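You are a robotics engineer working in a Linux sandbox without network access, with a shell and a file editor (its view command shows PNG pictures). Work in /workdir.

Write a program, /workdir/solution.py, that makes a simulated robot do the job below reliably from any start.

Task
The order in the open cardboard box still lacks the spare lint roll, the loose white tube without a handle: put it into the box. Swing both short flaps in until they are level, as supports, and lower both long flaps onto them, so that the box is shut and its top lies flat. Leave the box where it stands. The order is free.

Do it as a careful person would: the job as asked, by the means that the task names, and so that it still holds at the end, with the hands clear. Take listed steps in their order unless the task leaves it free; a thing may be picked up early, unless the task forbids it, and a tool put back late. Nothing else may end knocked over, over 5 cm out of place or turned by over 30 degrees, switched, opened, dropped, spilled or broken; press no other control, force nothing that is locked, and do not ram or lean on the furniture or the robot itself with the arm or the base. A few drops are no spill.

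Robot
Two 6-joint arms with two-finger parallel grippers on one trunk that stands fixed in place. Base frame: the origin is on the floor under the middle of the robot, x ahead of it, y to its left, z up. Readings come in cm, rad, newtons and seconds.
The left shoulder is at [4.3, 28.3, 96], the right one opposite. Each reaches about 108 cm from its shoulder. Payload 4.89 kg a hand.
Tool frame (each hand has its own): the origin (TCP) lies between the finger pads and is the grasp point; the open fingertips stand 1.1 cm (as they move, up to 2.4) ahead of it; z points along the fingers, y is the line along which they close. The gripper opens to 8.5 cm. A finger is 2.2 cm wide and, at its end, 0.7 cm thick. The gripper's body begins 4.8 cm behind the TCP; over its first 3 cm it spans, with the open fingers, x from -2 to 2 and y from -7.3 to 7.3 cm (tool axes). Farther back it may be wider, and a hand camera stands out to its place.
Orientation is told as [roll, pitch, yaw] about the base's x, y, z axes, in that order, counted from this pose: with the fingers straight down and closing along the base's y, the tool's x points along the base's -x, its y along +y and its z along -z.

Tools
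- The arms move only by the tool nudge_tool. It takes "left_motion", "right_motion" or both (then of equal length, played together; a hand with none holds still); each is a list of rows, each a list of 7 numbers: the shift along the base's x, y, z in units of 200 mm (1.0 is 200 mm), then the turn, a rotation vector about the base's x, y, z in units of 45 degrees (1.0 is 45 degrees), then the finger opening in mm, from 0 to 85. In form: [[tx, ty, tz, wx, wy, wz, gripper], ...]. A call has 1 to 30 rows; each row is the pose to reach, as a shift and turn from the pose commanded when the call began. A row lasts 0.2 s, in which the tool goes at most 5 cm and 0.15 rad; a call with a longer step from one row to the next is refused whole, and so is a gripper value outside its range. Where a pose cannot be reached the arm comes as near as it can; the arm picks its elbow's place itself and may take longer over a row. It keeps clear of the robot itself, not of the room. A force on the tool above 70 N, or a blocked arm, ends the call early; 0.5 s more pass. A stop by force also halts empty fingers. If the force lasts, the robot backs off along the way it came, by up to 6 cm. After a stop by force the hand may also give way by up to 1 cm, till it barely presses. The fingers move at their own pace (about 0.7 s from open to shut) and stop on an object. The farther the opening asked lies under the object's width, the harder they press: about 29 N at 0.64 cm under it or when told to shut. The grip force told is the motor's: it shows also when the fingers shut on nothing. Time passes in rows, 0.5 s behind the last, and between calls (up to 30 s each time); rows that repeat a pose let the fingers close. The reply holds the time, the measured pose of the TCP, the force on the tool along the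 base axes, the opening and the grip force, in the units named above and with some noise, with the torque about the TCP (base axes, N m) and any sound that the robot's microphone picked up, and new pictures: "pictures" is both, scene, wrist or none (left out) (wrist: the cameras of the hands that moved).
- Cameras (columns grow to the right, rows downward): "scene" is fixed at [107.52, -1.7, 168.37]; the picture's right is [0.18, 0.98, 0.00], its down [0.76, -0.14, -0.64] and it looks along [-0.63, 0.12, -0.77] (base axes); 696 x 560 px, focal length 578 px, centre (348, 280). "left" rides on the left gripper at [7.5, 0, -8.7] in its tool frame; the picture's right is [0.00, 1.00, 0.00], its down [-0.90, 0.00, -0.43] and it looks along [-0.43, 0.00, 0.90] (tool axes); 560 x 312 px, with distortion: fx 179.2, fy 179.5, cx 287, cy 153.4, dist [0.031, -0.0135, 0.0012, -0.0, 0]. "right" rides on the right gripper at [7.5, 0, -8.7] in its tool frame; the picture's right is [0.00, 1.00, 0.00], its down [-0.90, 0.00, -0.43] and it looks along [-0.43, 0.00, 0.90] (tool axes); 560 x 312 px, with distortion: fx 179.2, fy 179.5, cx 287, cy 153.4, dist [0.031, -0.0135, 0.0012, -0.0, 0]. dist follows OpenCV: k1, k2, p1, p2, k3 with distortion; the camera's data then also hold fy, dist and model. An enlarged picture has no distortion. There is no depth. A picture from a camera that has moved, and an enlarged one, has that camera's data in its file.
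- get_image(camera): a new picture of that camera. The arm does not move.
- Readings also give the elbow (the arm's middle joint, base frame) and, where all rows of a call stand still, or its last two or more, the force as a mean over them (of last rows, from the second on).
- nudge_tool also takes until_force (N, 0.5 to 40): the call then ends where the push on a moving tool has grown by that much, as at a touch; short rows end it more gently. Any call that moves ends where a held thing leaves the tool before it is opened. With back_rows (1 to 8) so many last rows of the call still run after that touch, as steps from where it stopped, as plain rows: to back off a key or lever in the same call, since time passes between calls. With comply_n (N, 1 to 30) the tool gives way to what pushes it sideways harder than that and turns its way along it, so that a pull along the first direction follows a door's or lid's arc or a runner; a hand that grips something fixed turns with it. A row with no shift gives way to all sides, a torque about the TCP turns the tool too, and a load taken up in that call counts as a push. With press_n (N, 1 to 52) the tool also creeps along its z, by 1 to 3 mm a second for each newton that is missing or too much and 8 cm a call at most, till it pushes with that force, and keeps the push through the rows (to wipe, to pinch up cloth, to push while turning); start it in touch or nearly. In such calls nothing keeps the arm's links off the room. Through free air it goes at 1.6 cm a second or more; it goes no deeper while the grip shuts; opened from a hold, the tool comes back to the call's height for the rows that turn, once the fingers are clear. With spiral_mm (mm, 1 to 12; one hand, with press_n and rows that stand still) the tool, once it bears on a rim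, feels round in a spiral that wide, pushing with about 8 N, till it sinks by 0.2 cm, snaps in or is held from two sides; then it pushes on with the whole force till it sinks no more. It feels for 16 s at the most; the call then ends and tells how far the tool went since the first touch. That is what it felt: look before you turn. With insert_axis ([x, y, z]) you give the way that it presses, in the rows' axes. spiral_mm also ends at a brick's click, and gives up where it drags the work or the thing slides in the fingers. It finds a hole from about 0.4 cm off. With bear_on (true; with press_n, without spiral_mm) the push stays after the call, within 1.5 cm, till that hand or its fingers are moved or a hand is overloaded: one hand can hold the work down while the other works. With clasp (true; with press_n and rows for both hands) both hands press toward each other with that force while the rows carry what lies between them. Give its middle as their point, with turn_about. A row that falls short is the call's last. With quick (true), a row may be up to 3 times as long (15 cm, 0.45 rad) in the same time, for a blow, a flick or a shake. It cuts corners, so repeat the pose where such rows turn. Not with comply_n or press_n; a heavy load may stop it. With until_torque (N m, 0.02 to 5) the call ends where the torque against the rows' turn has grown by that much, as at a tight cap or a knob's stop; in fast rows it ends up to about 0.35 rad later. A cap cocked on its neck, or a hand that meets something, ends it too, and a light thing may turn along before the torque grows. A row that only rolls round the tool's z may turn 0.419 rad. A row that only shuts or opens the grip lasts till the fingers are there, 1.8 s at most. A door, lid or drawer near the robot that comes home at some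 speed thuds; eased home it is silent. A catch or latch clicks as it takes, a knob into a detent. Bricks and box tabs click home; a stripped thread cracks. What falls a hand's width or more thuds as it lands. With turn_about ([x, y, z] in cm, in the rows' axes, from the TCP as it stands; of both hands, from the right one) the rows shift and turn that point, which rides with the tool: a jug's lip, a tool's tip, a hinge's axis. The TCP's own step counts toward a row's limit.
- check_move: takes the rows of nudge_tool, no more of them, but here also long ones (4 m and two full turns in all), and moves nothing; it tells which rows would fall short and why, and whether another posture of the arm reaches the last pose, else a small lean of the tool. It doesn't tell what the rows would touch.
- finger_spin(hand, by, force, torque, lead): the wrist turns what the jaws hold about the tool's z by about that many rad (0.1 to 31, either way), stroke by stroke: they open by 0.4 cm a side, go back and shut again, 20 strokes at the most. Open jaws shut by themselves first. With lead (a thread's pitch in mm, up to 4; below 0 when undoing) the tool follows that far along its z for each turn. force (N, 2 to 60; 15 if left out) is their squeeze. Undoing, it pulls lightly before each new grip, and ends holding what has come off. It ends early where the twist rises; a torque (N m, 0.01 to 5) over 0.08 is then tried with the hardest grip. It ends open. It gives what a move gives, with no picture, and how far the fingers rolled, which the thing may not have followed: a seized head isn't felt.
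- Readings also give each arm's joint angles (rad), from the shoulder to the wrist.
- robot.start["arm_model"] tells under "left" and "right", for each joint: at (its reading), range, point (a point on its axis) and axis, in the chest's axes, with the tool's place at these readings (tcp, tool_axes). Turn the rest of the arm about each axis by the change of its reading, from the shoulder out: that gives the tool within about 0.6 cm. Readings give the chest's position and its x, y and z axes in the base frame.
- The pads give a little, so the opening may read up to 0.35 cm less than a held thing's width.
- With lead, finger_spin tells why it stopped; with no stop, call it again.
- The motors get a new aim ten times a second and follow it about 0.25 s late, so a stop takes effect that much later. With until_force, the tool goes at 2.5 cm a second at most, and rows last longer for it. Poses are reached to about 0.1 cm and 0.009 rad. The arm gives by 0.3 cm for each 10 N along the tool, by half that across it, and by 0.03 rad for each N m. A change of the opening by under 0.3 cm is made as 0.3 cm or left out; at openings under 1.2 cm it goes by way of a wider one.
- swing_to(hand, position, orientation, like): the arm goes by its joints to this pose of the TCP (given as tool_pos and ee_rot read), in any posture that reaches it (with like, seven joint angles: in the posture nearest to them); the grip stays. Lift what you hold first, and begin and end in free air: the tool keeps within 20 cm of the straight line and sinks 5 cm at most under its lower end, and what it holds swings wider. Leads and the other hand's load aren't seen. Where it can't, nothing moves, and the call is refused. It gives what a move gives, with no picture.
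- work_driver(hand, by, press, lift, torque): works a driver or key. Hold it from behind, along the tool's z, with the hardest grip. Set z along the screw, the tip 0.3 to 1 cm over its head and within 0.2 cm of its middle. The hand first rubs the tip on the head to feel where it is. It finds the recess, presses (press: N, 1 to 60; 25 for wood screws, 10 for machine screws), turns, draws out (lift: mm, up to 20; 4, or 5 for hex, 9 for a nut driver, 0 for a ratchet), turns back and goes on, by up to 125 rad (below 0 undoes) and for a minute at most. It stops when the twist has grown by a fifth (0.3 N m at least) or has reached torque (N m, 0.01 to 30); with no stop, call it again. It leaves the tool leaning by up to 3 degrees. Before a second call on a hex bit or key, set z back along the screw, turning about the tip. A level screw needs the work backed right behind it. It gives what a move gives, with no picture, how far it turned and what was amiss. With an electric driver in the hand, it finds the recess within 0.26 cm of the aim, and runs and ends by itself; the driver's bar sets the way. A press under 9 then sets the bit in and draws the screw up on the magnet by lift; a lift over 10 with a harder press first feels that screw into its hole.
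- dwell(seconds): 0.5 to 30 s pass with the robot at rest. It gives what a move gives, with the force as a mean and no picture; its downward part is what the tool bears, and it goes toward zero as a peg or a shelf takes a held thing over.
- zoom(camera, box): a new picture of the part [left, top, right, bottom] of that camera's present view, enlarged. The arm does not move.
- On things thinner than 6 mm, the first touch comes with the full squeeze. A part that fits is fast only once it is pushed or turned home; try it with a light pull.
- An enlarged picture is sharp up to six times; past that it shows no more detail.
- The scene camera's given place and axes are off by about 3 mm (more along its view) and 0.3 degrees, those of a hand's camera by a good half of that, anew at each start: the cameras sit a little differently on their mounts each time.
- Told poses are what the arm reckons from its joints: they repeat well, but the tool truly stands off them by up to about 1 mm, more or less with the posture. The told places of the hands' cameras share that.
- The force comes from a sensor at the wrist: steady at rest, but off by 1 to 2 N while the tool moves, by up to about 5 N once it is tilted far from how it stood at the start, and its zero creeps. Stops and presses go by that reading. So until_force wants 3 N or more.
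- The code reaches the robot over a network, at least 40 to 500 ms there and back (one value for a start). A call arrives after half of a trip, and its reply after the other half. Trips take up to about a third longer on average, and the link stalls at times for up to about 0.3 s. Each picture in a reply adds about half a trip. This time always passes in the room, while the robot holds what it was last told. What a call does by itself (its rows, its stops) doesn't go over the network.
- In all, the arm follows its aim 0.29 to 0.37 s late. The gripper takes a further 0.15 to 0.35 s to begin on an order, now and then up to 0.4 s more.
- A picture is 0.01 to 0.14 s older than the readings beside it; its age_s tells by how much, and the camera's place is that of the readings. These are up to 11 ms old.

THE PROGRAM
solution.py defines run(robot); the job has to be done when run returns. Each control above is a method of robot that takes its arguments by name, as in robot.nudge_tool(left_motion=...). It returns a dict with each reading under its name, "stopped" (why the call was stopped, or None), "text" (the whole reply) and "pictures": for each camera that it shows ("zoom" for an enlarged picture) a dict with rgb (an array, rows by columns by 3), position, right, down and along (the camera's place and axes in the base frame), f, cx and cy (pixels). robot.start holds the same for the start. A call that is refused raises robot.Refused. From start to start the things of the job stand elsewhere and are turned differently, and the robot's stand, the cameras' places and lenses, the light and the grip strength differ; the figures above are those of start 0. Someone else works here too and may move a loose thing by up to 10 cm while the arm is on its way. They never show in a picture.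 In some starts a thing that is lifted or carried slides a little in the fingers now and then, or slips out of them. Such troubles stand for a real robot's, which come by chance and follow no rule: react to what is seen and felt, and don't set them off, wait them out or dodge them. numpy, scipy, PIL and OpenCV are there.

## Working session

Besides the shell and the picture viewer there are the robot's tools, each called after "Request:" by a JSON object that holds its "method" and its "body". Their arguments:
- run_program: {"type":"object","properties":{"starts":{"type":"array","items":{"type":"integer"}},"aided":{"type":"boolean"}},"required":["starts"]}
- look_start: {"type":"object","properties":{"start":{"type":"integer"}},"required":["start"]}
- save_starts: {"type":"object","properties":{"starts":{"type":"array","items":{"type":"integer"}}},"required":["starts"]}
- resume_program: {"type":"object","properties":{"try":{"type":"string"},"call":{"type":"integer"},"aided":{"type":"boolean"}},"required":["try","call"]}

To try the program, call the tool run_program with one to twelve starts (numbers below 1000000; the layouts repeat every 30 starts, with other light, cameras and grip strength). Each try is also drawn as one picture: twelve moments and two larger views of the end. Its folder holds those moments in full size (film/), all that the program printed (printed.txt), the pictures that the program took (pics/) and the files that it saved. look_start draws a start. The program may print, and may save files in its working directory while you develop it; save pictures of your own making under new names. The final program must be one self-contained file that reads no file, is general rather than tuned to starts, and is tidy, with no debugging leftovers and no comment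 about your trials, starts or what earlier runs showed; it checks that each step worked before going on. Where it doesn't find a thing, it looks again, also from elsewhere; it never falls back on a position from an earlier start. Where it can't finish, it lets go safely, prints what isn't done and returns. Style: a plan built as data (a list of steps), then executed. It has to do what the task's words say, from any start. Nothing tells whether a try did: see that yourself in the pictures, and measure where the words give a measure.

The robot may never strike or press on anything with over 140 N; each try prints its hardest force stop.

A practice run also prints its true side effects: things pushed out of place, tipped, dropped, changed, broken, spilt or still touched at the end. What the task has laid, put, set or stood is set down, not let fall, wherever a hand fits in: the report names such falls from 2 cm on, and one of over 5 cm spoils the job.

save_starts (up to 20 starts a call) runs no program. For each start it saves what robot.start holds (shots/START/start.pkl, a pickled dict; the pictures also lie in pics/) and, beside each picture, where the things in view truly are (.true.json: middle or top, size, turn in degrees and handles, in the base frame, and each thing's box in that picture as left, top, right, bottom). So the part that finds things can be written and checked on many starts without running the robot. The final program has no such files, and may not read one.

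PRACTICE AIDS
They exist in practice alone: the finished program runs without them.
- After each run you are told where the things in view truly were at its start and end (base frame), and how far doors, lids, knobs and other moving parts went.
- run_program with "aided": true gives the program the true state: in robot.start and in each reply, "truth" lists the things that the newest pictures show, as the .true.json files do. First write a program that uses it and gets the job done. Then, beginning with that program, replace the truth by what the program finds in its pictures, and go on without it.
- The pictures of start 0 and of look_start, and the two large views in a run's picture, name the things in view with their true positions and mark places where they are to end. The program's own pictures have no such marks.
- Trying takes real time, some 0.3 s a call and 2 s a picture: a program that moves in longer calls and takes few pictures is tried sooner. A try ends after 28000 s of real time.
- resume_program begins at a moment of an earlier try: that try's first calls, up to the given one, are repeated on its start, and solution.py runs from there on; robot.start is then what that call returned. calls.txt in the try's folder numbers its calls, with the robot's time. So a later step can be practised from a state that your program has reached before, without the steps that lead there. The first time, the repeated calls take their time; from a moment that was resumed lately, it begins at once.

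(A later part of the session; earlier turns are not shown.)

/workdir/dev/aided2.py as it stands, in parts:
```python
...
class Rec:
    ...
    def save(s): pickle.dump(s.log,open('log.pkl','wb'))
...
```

Request:
{"method": "run_program", "body": {"starts": [20,21,22,23,24,25,26,27,28,29]}}

```text
start 20: the program ran to its end; ended at 201 s after 72 calls; force stops 0; side effects: none; picture: runs/015_start20/film.png
truly, at the start (base frame, cm): spare lint roll middle [63.6, -59.1, 79.0], turned 121.0 degrees; carton top [59.0, 7.0, 74.6], turned -90.0 degrees; dispatch carton left flap middle [59.0, 28.2, 102.5], turned to 7.0 degrees (shut -90.0, open 60.0); dispatch carton right flap middle [59.0, -13.9, 102.6], turned to 5.0 degrees (shut -90.0, open 60.0); dispatch carton back flap middle [75.2, 7.0, 103.0], turned to 4.0 degrees (shut -90.0, open 60.0); dispatch carton front flap middle [42.5, 7.0, 103.0], turned to 6.0 degrees (shut -90.0, open 60.0)
truly, at the end (base frame, cm): dispatch carton left flap middle [59.0, 19.3, 94.8], turned to -90.0 degrees (shut -90.0, open 60.0); dispatch carton right flap middle [59.0, -5.4, 94.8], turned to -90.0 degrees (shut -90.0, open 60.0); dispatch carton back flap middle [66.9, 7.0, 95.2], turned to -90.0 degrees (shut -90.0, open 60.0); dispatch carton front flap middle [51.1, 7.0, 95.2], turned to -90.0 degrees (shut -90.0, open 60.0)
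truly, parts that move: dispatch carton left flap turns from -90 (shut) to 60 (open) degrees: 7 at the start, -90 to 7 on the way, -90 at the end; dispatch carton right flap turns from -90 (shut) to 60 (open) degrees: 5 at the start, -90 to 5 on the way, -90 at the end; dispatch carton back flap turns from -90 (shut) to 60 (open) degrees: 4 at the start, -90 to 4 on the way, -90 at the end; dispatch carton front flap turns from -90 (shut) to 60 (open) degrees: 6 at the start, -90 to 6.1 on the way, -90 at the end; kitchen scale tare button slides from 0 (shut) to 2 (open) mm: -0 at the start, -0 to -0 on the way, -0 at the end
Done: the roll is in the carton and all four flaps lie level.

start 21: the program ran to its end; ended at 194 s after 69 calls; force stops 0; side effects: none; picture: runs/015_start21/film.png
truly, at the start (base frame, cm): spare lint roll middle [54.5, -36.2, 79.0], turned 24.0 degrees; carton top [59.0, 12.0, 74.6], turned -90.0 degrees; dispatch carton left flap middle [59.0, 33.1, 102.5], turned to 7.0 degrees (shut -90.0, open 60.0); dispatch carton right flap middle [59.0, -8.9, 102.6], turned to 5.0 degrees (shut -90.0, open 60.0); dispatch carton back flap middle [75.2, 12.0, 103.0], turned to 4.0 degrees (shut -90.0, open 60.0); dispatch carton front flap middle [42.5, 12.0, 103.0], turned to 6.0 degrees (shut -90.0, open 60.0)
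truly, at the end (base frame, cm): dispatch carton left flap middle [59.0, 24.3, 94.8], turned to -90.0 degrees (shut -90.0, open 60.0); dispatch carton right flap middle [59.0, -0.4, 94.8], turned to -90.0 degrees (shut -90.0, open 60.0); dispatch carton back flap middle [66.9, 12.0, 95.2], turned to -90.0 degrees (shut -90.0, open 60.0); dispatch carton front flap middle [51.1, 12.0, 95.2], turned to -90.0 degrees (shut -90.0, open 60.0)
truly, parts that move: dispatch carton left flap turns from -90 (shut) to 60 (open) degrees: 7 at the start, -90 to 7 on the way, -90 at the end; dispatch carton right flap turns from -90 (shut) to 60 (open) degrees: 5 at the start, -90 to 5 on the way, -90 at the end; dispatch carton back flap turns from -90 (shut) to 60 (open) degrees: 4 at the start, -90 to 4 on the way, -90 at the end; dispatch carton front flap turns from -90 (shut) to 60 (open) degrees: 6 at the start, -90 to 6.1 on the way, -90 at the end; kitchen scale tare button slides from 0 (shut) to 2 (open) mm: -0 at the start, -0 to -0 on the way, -0 at the end
Done: the roll is in the carton and all four flaps lie level.

start 22: the program ran to its end; ended at 194 s after 69 calls; force stops 0; side effects: none; picture: runs/015_start22/film.png
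truly, at the start (base frame, cm): spare lint roll middle [73.2, -46.1, 79.0], turned 150.0 degrees; carton top [59.0, 12.0, 74.6], turned -90.0 degrees; dispatch carton left flap middle [59.0, 33.2, 102.5], turned to 7.0 degrees (shut -90.0, open 60.0); dispatch carton right flap middle [59.0, -8.9, 102.6], turned to 5.0 degrees (shut -90.0, open 60.0); dispatch carton back flap middle [75.2, 12.0, 103.0], turned to 4.0 degrees (shut -90.0, open 60.0); dispatch carton front flap middle [42.5, 12.0, 103.0], turned to 6.0 degrees (shut -90.0, open 60.0)
truly, at the end (base frame, cm): dispatch carton left flap middle [59.0, 24.3, 94.8], turned to -90.0 degrees (shut -90.0, open 60.0); dispatch carton right flap middle [59.0, -0.4, 94.8], turned to -90.0 degrees (shut -90.0, open 60.0); dispatch carton back flap middle [66.9, 12.0, 95.2], turned to -90.0 degrees (shut -90.0, open 60.0); dispatch carton front flap middle [51.1, 12.0, 95.2], turned to -90.0 degrees (shut -90.0, open 60.0)
truly, parts that move: dispatch carton left flap turns from -90 (shut) to 60 (open) degrees: 7 at the start, -90 to 7 on the way, -90 at the end; dispatch carton right flap turns from -90 (shut) to 60 (open) degrees: 5 at the start, -90 to 5 on the way, -90 at the end; dispatch carton back flap turns from -90 (shut) to 60 (open) degrees: 4 at the start, -90 to 4 on the way, -90 at the end; dispatch carton front flap turns from -90 (shut) to 60 (open) degrees: 6 at the start, -90 to 6.1 on the way, -90 at the end; kitchen scale tare button slides from 0 (shut) to 2 (open) mm: -0 at the start, -0 to -0 on the way, -0 at the end
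Done: the roll is in the carton and all four flaps lie level.

start 23: the program ran to its end; ended at 199 s after 69 calls; force stops 0; side effects: none; picture: runs/015_start23/film.png
truly, at the start (base frame, cm): spare lint roll middle [60.3, -45.3, 79.0], turned 39.0 degrees; carton top [59.0, 7.0, 74.6], turned -90.0 degrees; dispatch carton left flap middle [59.0, 28.1, 102.5], turned to 7.0 degrees (shut -90.0, open 60.0); dispatch carton right flap middle [59.0, -13.9, 102.6], turned to 5.0 degrees (shut -90.0, open 60.0); dispatch carton back flap middle [75.2, 7.0, 103.0], turned to 4.0 degrees (shut -90.0, open 60.0); dispatch carton front flap middle [42.5, 7.0, 103.0], turned to 6.0 degrees (shut -90.0, open 60.0)
truly, at the end (base frame, cm): dispatch carton left flap middle [59.0, 19.3, 94.8], turned to -90.0 degrees (shut -90.0, open 60.0); dispatch carton right flap middle [59.0, -5.4, 94.8], turned to -90.0 degrees (shut -90.0, open 60.0); dispatch carton back flap middle [66.9, 7.0, 95.2], turned to -90.0 degrees (shut -90.0, open 60.0); dispatch carton front flap middle [51.1, 7.0, 95.2], turned to -90.0 degrees (shut -90.0, open 60.0)
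truly, parts that move: dispatch carton left flap turns from -90 (shut) to 60 (open) degrees: 7 at the start, -90 to 7 on the way, -90 at the end; dispatch carton right flap turns from -90 (shut) to 60 (open) degrees: 5 at the start, -90 to 5 on the way, -90 at the end; dispatch carton back flap turns from -90 (shut) to 60 (open) degrees: 4 at the start, -90 to 4 on the way, -90 at the end; dispatch carton front flap turns from -90 (shut) to 60 (open) degrees: 6 at the start, -90 to 6.1 on the way, -90 at the end; kitchen scale tare button slides from 0 (shut) to 2 (open) mm: -0 at the start, -0 to -0 on the way, -0 at the end; sticky roll turns from 0 (shut) to 360 (open) degrees: -5.9 at the start, -5.9 to -5.9 on the way, -5.9 at the end
Done: the roll is in the carton and all four flaps lie level.

start 24: the program ran to its end; ended at 195 s after 69 calls; force stops 0; side effects: none; picture: runs/015_start24/film.png
truly, at the start (base frame, cm): spare lint roll middle [54.8, -31.9, 79.0], turned 141.0 degrees; carton top [59.0, 12.0, 74.6], turned -90.0 degrees; dispatch carton left flap middle [59.0, 33.1, 102.5], turned to 7.0 degrees (shut -90.0, open 60.0); dispatch carton right flap middle [59.0, -8.9, 102.6], turned to 5.0 degrees (shut -90.0, open 60.0); dispatch carton back flap middle [75.2, 12.0, 103.0], turned to 4.0 degrees (shut -90.0, open 60.0); dispatch carton front flap middle [42.5, 12.0, 103.0], turned to 6.0 degrees (shut -90.0, open 60.0)
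truly, at the end (base frame, cm): dispatch carton left flap middle [59.0, 24.3, 94.8], turned to -90.0 degrees (shut -90.0, open 60.0); dispatch carton right flap middle [59.0, -0.4, 94.8], turned to -90.0 degrees (shut -90.0, open 60.0); dispatch carton back flap middle [66.9, 12.0, 95.2], turned to -90.0 degrees (shut -90.0, open 60.0); dispatch carton front flap middle [51.1, 12.0, 95.2], turned to -90.0 degrees (shut -90.0, open 60.0)
truly, parts that move: dispatch carton left flap turns from -90 (shut) to 60 (open) degrees: 7 at the start, -90 to 7 on the way, -90 at the end; dispatch carton right flap turns from -90 (shut) to 60 (open) degrees: 5 at the start, -90 to 5 on the way, -90 at the end; dispatch carton back flap turns from -90 (shut) to 60 (open) degrees: 4 at the start, -90 to 4 on the way, -90 at the end; dispatch carton front flap turns from -90 (shut) to 60 (open) degrees: 6 at the start, -90 to 6.1 on the way, -90 at the end; kitchen scale tare button slides from 0 (shut) to 2 (open) mm: -0 at the start, -0 to -0 on the way, -0 at the end
Done: the roll is in the carton and all four flaps lie level.

start 25: the program ran to its end; ended at 188 s after 68 calls; force stops 0; side effects: none; picture: runs/015_start25/film.png
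truly, at the start (base frame, cm): spare lint roll middle [53.8, -25.1, 79.0], turned 143.0 degrees; carton top [59.0, 17.0, 74.6], turned -90.0 degrees; dispatch carton left flap middle [59.0, 38.1, 102.5], turned to 7.0 degrees (shut -90.0, open 60.0); dispatch carton right flap middle [59.0, -3.9, 102.6], turned to 5.0 degrees (shut -90.0, open 60.0); dispatch carton back flap middle [75.2, 17.0, 103.0], turned to 4.0 degrees (shut -90.0, open 60.0); dispatch carton front flap middle [42.5, 17.0, 103.0], turned to 6.0 degrees (shut -90.0, open 60.0)
truly, at the end (base frame, cm): dispatch carton left flap middle [59.0, 29.3, 94.8], turned to -90.0 degrees (shut -90.0, open 60.0); dispatch carton right flap middle [59.0, 4.6, 94.8], turned to -90.0 degrees (shut -90.0, open 60.0); dispatch carton back flap middle [66.9, 17.0, 95.2], turned to -90.0 degrees (shut -90.0, open 60.0); dispatch carton front flap middle [51.1, 17.0, 95.2], turned to -90.0 degrees (shut -90.0, open 60.0)
truly, parts that move: dispatch carton left flap turns from -90 (shut) to 60 (open) degrees: 7 at the start, -90 to 7 on the way, -90 at the end; dispatch carton right flap turns from -90 (shut) to 60 (open) degrees: 5 at the start, -90 to 5 on the way, -90 at the end; dispatch carton back flap turns from -90 (shut) to 60 (open) degrees: 4 at the start, -90 to 4 on the way, -90 at the end; dispatch carton front flap turns from -90 (shut) to 60 (open) degrees: 6 at the start, -90 to 6.1 on the way, -90 at the end; kitchen scale tare button slides from 0 (shut) to 2 (open) mm: -0 at the start, -0 to -0 on the way, -0 at the end
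Done: the roll is in the carton and all four flaps lie level.

start 26: the program ran to its end; ended at 198 s after 69 calls; force stops 0; side effects: none; picture: runs/015_start26/film.png
truly, at the start (base frame, cm): spare lint roll middle [54.9, -35.0, 79.0], turned 66.0 degrees; carton top [59.0, 12.0, 74.6], turned -90.0 degrees; dispatch carton left flap middle [59.0, 33.2, 102.5], turned to 7.0 degrees (shut -90.0, open 60.0); dispatch carton right flap middle [59.0, -8.9, 102.6], turned to 5.0 degrees (shut -90.0, open 60.0); dispatch carton back flap middle [75.2, 12.0, 103.0], turned to 4.0 degrees (shut -90.0, open 60.0); dispatch carton front flap middle [42.5, 12.0, 103.0], turned to 6.0 degrees (shut -90.0, open 60.0)
truly, at the end (base frame, cm): dispatch carton left flap middle [59.0, 24.3, 94.8], turned to -90.0 degrees (shut -90.0, open 60.0); dispatch carton right flap middle [59.0, -0.4, 94.8], turned to -90.0 degrees (shut -90.0, open 60.0); dispatch carton back flap middle [66.9, 12.0, 95.2], turned to -90.0 degrees (shut -90.0, open 60.0); dispatch carton front flap middle [51.1, 12.0, 95.2], turned to -90.0 degrees (shut -90.0, open 60.0)
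truly, parts that move: dispatch carton left flap turns from -90 (shut) to 60 (open) degrees: 7 at the start, -90 to 7 on the way, -90 at the end; dispatch carton right flap turns from -90 (shut) to 60 (open) degrees: 5 at the start, -90 to 5 on the way, -90 at the end; dispatch carton back flap turns from -90 (shut) to 60 (open) degrees: 4 at the start, -90 to 4 on the way, -90 at the end; dispatch carton front flap turns from -90 (shut) to 60 (open) degrees: 6 at the start, -90 to 6.1 on the way, -90 at the end; kitchen scale tare button slides from 0 (shut) to 2 (open) mm: -0 at the start, -0 to -0 on the way, -0 at the end
Done: the roll is in the carton and all four flaps lie level.

start 27: the program ran to its end; ended at 208 s after 69 calls; force stops 0; side effects: none; picture: runs/015_start27/film.png
truly, at the start (base frame, cm): spare lint roll middle [54.6, -21.3, 79.0], turned 21.0 degrees; carton top [59.0, 17.0, 74.6], turned -90.0 degrees; dispatch carton left flap middle [59.0, 38.1, 102.5], turned to 7.0 degrees (shut -90.0, open 60.0); dispatch carton right flap middle [59.0, -3.9, 102.6], turned to 5.0 degrees (shut -90.0, open 60.0); dispatch carton back flap middle [75.2, 17.0, 103.0], turned to 4.0 degrees (shut -90.0, open 60.0); dispatch carton front flap middle [42.5, 17.0, 103.0], turned to 6.0 degrees (shut -90.0, open 60.0)
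truly, at the end (base frame, cm): dispatch carton left flap middle [59.0, 29.3, 94.8], turned to -90.0 degrees (shut -90.0, open 60.0); dispatch carton right flap middle [59.0, 4.6, 94.8], turned to -90.0 degrees (shut -90.0, open 60.0); dispatch carton back flap middle [66.9, 17.0, 95.2], turned to -90.0 degrees (shut -90.0, open 60.0); dispatch carton front flap middle [51.1, 17.0, 95.2], turned to -90.0 degrees (shut -90.0, open 60.0)
truly, parts that move: dispatch carton left flap turns from -90 (shut) to 60 (open) degrees: 7 at the start, -90 to 7 on the way, -90 at the end; dispatch carton right flap turns from -90 (shut) to 60 (open) degrees: 5 at the start, -90 to 5 on the way, -90 at the end; dispatch carton back flap turns from -90 (shut) to 60 (open) degrees: 4 at the start, -90 to 4 on the way, -90 at the end; dispatch carton front flap turns from -90 (shut) to 60 (open) degrees: 6 at the start, -90 to 6.1 on the way, -90 at the end; kitchen scale tare button slides from 0 (shut) to 2 (open) mm: -0 at the start, -0 to -0 on the way, -0 at the end
Done: the roll is in the carton and all four flaps lie level.

start 28: the program ran to its end; ended at 194 s after 69 calls; force stops 0; side effects: none; picture: runs/015_start28/film.png
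truly, at the start (base frame, cm): spare lint roll middle [60.7, -49.0, 79.0], turned 152.0 degrees; dispatch carton left flap middle [64.0, 33.1, 102.5], turned to 7.0 degrees (shut -90.0, open 60.0); dispatch carton right flap middle [64.0, -8.9, 102.6], turned to 5.0 degrees (shut -90.0, open 60.0); dispatch carton back flap middle [80.2, 12.0, 103.0], turned to 4.0 degrees (shut -90.0, open 60.0); dispatch carton front flap middle [47.5, 12.0, 103.0], turned to 6.0 degrees (shut -90.0, open 60.0)
truly, at the end (base frame, cm): dispatch carton left flap middle [64.0, 24.3, 94.8], turned to -90.0 degrees (shut -90.0, open 60.0); dispatch carton right flap middle [64.0, -0.4, 94.8], turned to -90.0 degrees (shut -90.0, open 60.0); dispatch carton back flap middle [71.9, 12.0, 95.2], turned to -90.0 degrees (shut -90.0, open 60.0); dispatch carton front flap middle [56.1, 12.0, 95.2], turned to -90.0 degrees (shut -90.0, open 60.0)
truly, parts that move: dispatch carton left flap turns from -90 (shut) to 60 (open) degrees: 7 at the start, -90 to 7 on the way, -90 at the end; dispatch carton right flap turns from -90 (shut) to 60 (open) degrees: 5 at the start, -90 to 5 on the way, -90 at the end; dispatch carton back flap turns from -90 (shut) to 60 (open) degrees: 4 at the start, -90 to 4 on the way, -90 at the end; dispatch carton front flap turns from -90 (shut) to 60 (open) degrees: 6 at the start, -90 to 6.1 on the way, -90 at the end; kitchen scale tare button slides from 0 (shut) to 2 (open) mm: -0 at the start, -0 to -0 on the way, -0 at the end
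Done: the roll is in the carton and all four flaps lie level.

start 29: the program ran to its end; ended at 203 s after 68 calls; force stops 0; side effects: none; picture: runs/015_start29/film.png
truly, at the start (base frame, cm): spare lint roll middle [51.3, -9.2, 79.0], turned -157.0 degrees; carton top [59.0, 17.0, 74.6], turned -90.0 degrees; dispatch carton left flap middle [59.0, 38.1, 102.5], turned to 7.0 degrees (shut -90.0, open 60.0); dispatch carton right flap middle [59.0, -3.9, 102.6], turned to 5.0 degrees (shut -90.0, open 60.0); dispatch carton back flap middle [75.2, 17.0, 103.0], turned to 4.0 degrees (shut -90.0, open 60.0); dispatch carton front flap middle [42.5, 17.0, 103.0], turned to 6.0 degrees (shut -90.0, open 60.0)
truly, at the end (base frame, cm): dispatch carton left flap middle [59.0, 29.3, 94.8], turned to -90.0 degrees (shut -90.0, open 60.0); dispatch carton right flap middle [59.0, 4.6, 94.8], turned to -90.0 degrees (shut -90.0, open 60.0); dispatch carton back flap middle [66.9, 17.0, 95.2], turned to -90.0 degrees (shut -90.0, open 60.0); dispatch carton front flap middle [51.1, 17.0, 95.2], turned to -90.0 degrees (shut -90.0, open 60.0)
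truly, parts that move: dispatch carton left flap turns from -90 (shut) to 60 (open) degrees: 7 at the start, -90 to 7 on the way, -90 at the end; dispatch carton right flap turns from -90 (shut) to 60 (open) degrees: 5 at the start, -90 to 5 on the way, -90 at the end; dispatch carton back flap turns from -90 (shut) to 60 (open) degrees: 4 at the start, -90 to 4 on the way, -90 at the end; dispatch carton front flap turns from -90 (shut) to 60 (open) degrees: 6 at the start, -90 to 6.1 on the way, -90 at the end
Done: the roll is in the carton and all four flaps lie level.
```

```bash
cd /workdir && md5sum solution.py /tmp/solution_final_candidate.py && for s in 20 21 22 23 24 25 26 27 28 29; do echo "== $s: $(cat runs/015_start$s/printed.txt | tr '\n' '|' | cut -c1-200)"; ls runs/015_start$s/pics | grep -v json | tr '\n' ' '; echo; done; ls runs/015_start20/film; ls runs/015_start20
```

```text
e5a07c873b8784583f5e46093aac93a3  solution.py
e5a07c873b8784583f5e46093aac93a3  /tmp/solution_final_candidate.py
== 20: Done: the roll is in the carton and all four flaps lie level.|
000_left.png 000_right.png 000_scene.png 004_left.png 005_right.png 006_scene.png 007_left.png 008_right.png 011_left.png 022_scene.png 023_left.png 024_right.png 025_scene.png 026_left.png 027_right.png 030_right.png 033_right.png 035_right.png 052_right.png 056_scene.png 057_left.png 058_right.png 067_scene.png 068_left.png 069_right.png 078_scene.png 079_left.png 080_right.png 088_scene.png 089_left.png 090_right.png 
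== 21: Done: the roll is in the carton and all four flaps lie level.|
000_left.png 000_right.png 000_scene.png 004_left.png 005_right.png 006_scene.png 007_left.png 008_right.png 018_scene.png 019_left.png 020_right.png 021_scene.png 022_left.png 023_right.png 026_right.png 029_right.png 031_right.png 048_right.png 052_scene.png 053_left.png 054_right.png 063_scene.png 064_left.png 065_right.png 074_scene.png 075_left.png 076_right.png 084_scene.png 085_left.png 086_right.png 
== 22: Done: the roll is in the carton and all four flaps lie level.|
000_left.png 000_right.png 000_scene.png 004_left.png 005_right.png 006_scene.png 007_left.png 008_right.png 018_scene.png 019_left.png 020_right.png 021_scene.png 022_left.png 023_right.png 026_right.png 029_right.png 031_right.png 048_right.png 052_scene.png 053_left.png 054_right.png 063_scene.png 064_left.png 065_right.png 074_scene.png 075_left.png 076_right.png 084_scene.png 085_left.png 086_right.png 
== 23: Done: the roll is in the carton and all four flaps lie level.|
000_left.png 000_right.png 000_scene.png 004_left.png 005_right.png 006_scene.png 007_left.png 008_right.png 018_scene.png 019_left.png 020_right.png 021_scene.png 022_left.png 023_right.png 026_right.png 029_right.png 031_right.png 048_right.png 052_scene.png 053_left.png 054_right.png 063_scene.png 064_left.png 065_right.png 074_scene.png 075_left.png 076_right.png 084_scene.png 085_left.png 086_right.png 
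== 24: Done: the roll is in the carton and all four flaps lie level.|
000_left.png 000_right.png 000_scene.png 004_left.png 005_right.png 006_scene.png 007_left.png 008_right.png 018_scene.png 019_left.png 020_right.png 021_scene.png 022_left.png 023_right.png 026_right.png 029_right.png 031_right.png 048_right.png 052_scene.png 053_left.png 054_right.png 063_scene.png 064_left.png 065_right.png 074_scene.png 075_left.png 076_right.png 084_scene.png 085_left.png 086_right.png 
== 25: Done: the roll is in the carton and all four flaps lie level.|
000_left.png 000_right.png 000_scene.png 004_left.png 005_right.png 006_scene.png 007_left.png 008_right.png 018_scene.png 019_left.png 020_right.png 021_scene.png 022_left.png 023_right.png 026_right.png 029_right.png 031_right.png 047_right.png 051_scene.png 052_left.png 053_right.png 062_scene.png 063_left.png 064_right.png 073_scene.png 074_left.png 075_right.png 083_scene.png 084_left.png 085_right.png 
== 26: Done: the roll is in the carton and all four flaps lie level.|
000_left.png 000_right.png 000_scene.png 004_left.png 005_right.png 006_scene.png 007_left.png 008_right.png 018_scene.png 019_left.png 020_right.png 021_scene.png 022_left.png 023_right.png 026_right.png 029_right.png 031_right.png 048_right.png 052_scene.png 053_left.png 054_right.png 063_scene.png 064_left.png 065_right.png 074_scene.png 075_left.png 076_right.png 084_scene.png 085_left.png 086_right.png 
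== 27: Done: the roll is in the carton and all four flaps lie level.|
000_left.png 000_right.png 000_scene.png 004_left.png 005_right.png 006_scene.png 007_left.png 008_right.png 018_scene.png 019_left.png 020_right.png 021_scene.png 022_left.png 023_right.png 026_right.png 029_right.png 031_right.png 049_right.png 053_scene.png 054_left.png 055_right.png 064_scene.png 065_left.png 066_right.png 075_scene.png 076_left.png 077_right.png 085_scene.png 086_left.png 087_right.png 
== 28: Done: the roll is in the carton and all four flaps lie level.|
000_left.png 000_right.png 000_scene.png 004_left.png 005_right.png 006_scene.png 007_left.png 008_right.png 018_scene.png 019_left.png 020_right.png 021_scene.png 022_left.png 023_right.png 026_right.png 029_right.png 031_right.png 048_right.png 052_scene.png 053_left.png 054_right.png 063_scene.png 064_left.png 065_right.png 074_scene.png 075_left.png 076_right.png 084_scene.png 085_left.png 086_right.png 
== 29: Done: the roll is in the carton and all four flaps lie level.|
000_left.png 000_right.png 000_scene.png 004_left.png 005_right.png 006_scene.png 007_left.png 008_right.png 018_scene.png 019_left.png 020_right.png 021_scene.png 022_left.png 023_right.png 026_right.png 029_right.png 031_right.png 047_right.png 051_scene.png 052_left.png 053_right.png 062_scene.png 063_left.png 064_right.png 073_scene.png 074_left.png 075_right.png 083_scene.png 084_left.png 085_right.png 
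00_0s.png
01_15s.png
02_42s.png
03_51s.png
04_63s.png
05_85s.png
06_103s.png
07_118s.png
08_145s.png
09_164s.png
10_192s.png
11_201s.png
calls.txt
film
film.png
pics
printed.txt
solution.py
```

View /workdir/runs/015_start20/film.png

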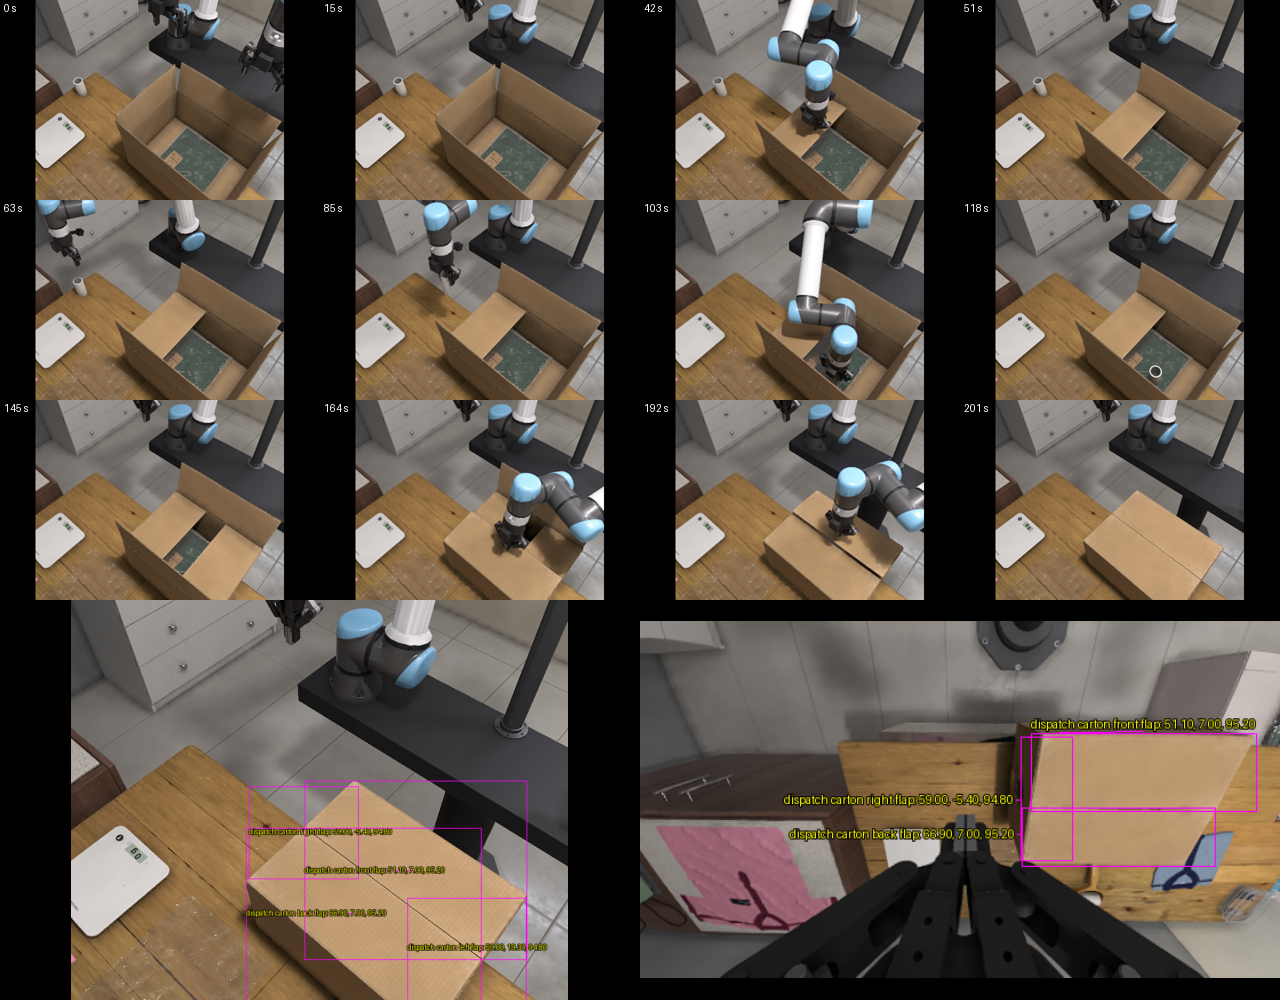

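```bash
cd /workdir && python3 - <<'EOF'
import glob
from PIL import Image, ImageDraw
sheet = Image.new("RGB", (2*(560+388), 5*312))
for i, s in enumerate(range(20, 30)):
    pics = sorted(glob.glob(f"runs/015_start{s}/pics/*.png"))
    inside = Image.open(pics[-13]).convert("RGB")
    end = Image.open(sorted(glob.glob(f"runs/015_start{s}/film/*.png"))[-1]).convert("RGB").resize((388, 312))
    x, y = (i % 2)*(560+388), (i//2)*312
    sheet.paste(inside, (x, y)); sheet.paste(end, (x+560, y))
    ImageDraw.Draw(sheet).text((x+5, y+5), f"start {s}  {pics[-13].split('/')[-1]}", fill=(255, 255, 0))
sheet.save("/tmp/final_sheet.png")
EOF
```

```text
(no output)
```

View /tmp/final_sheet.png

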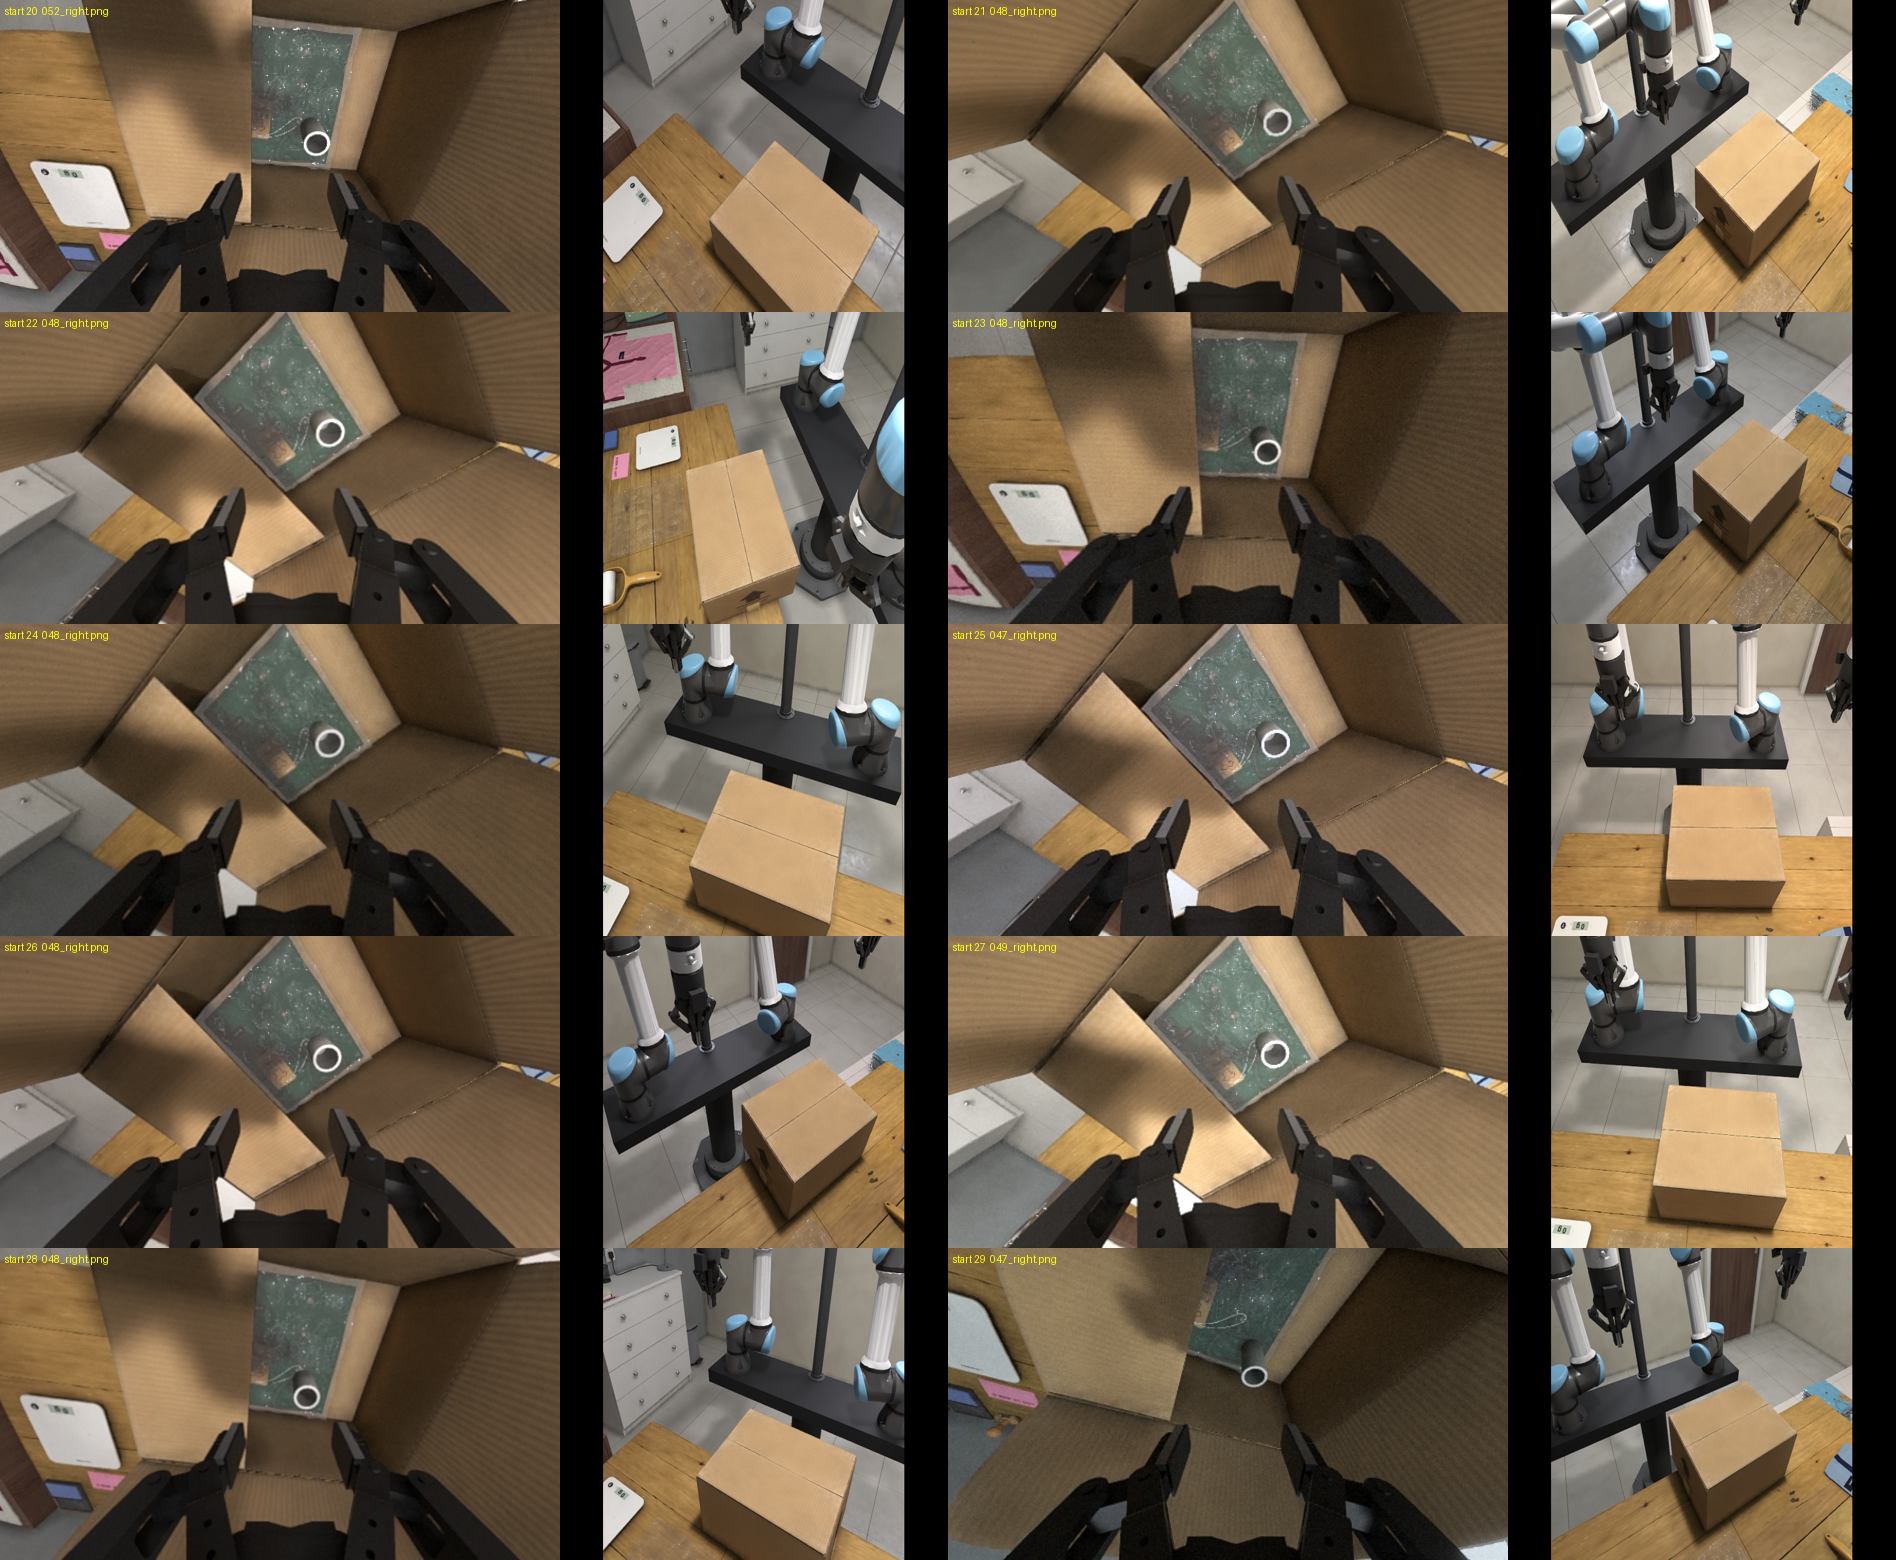

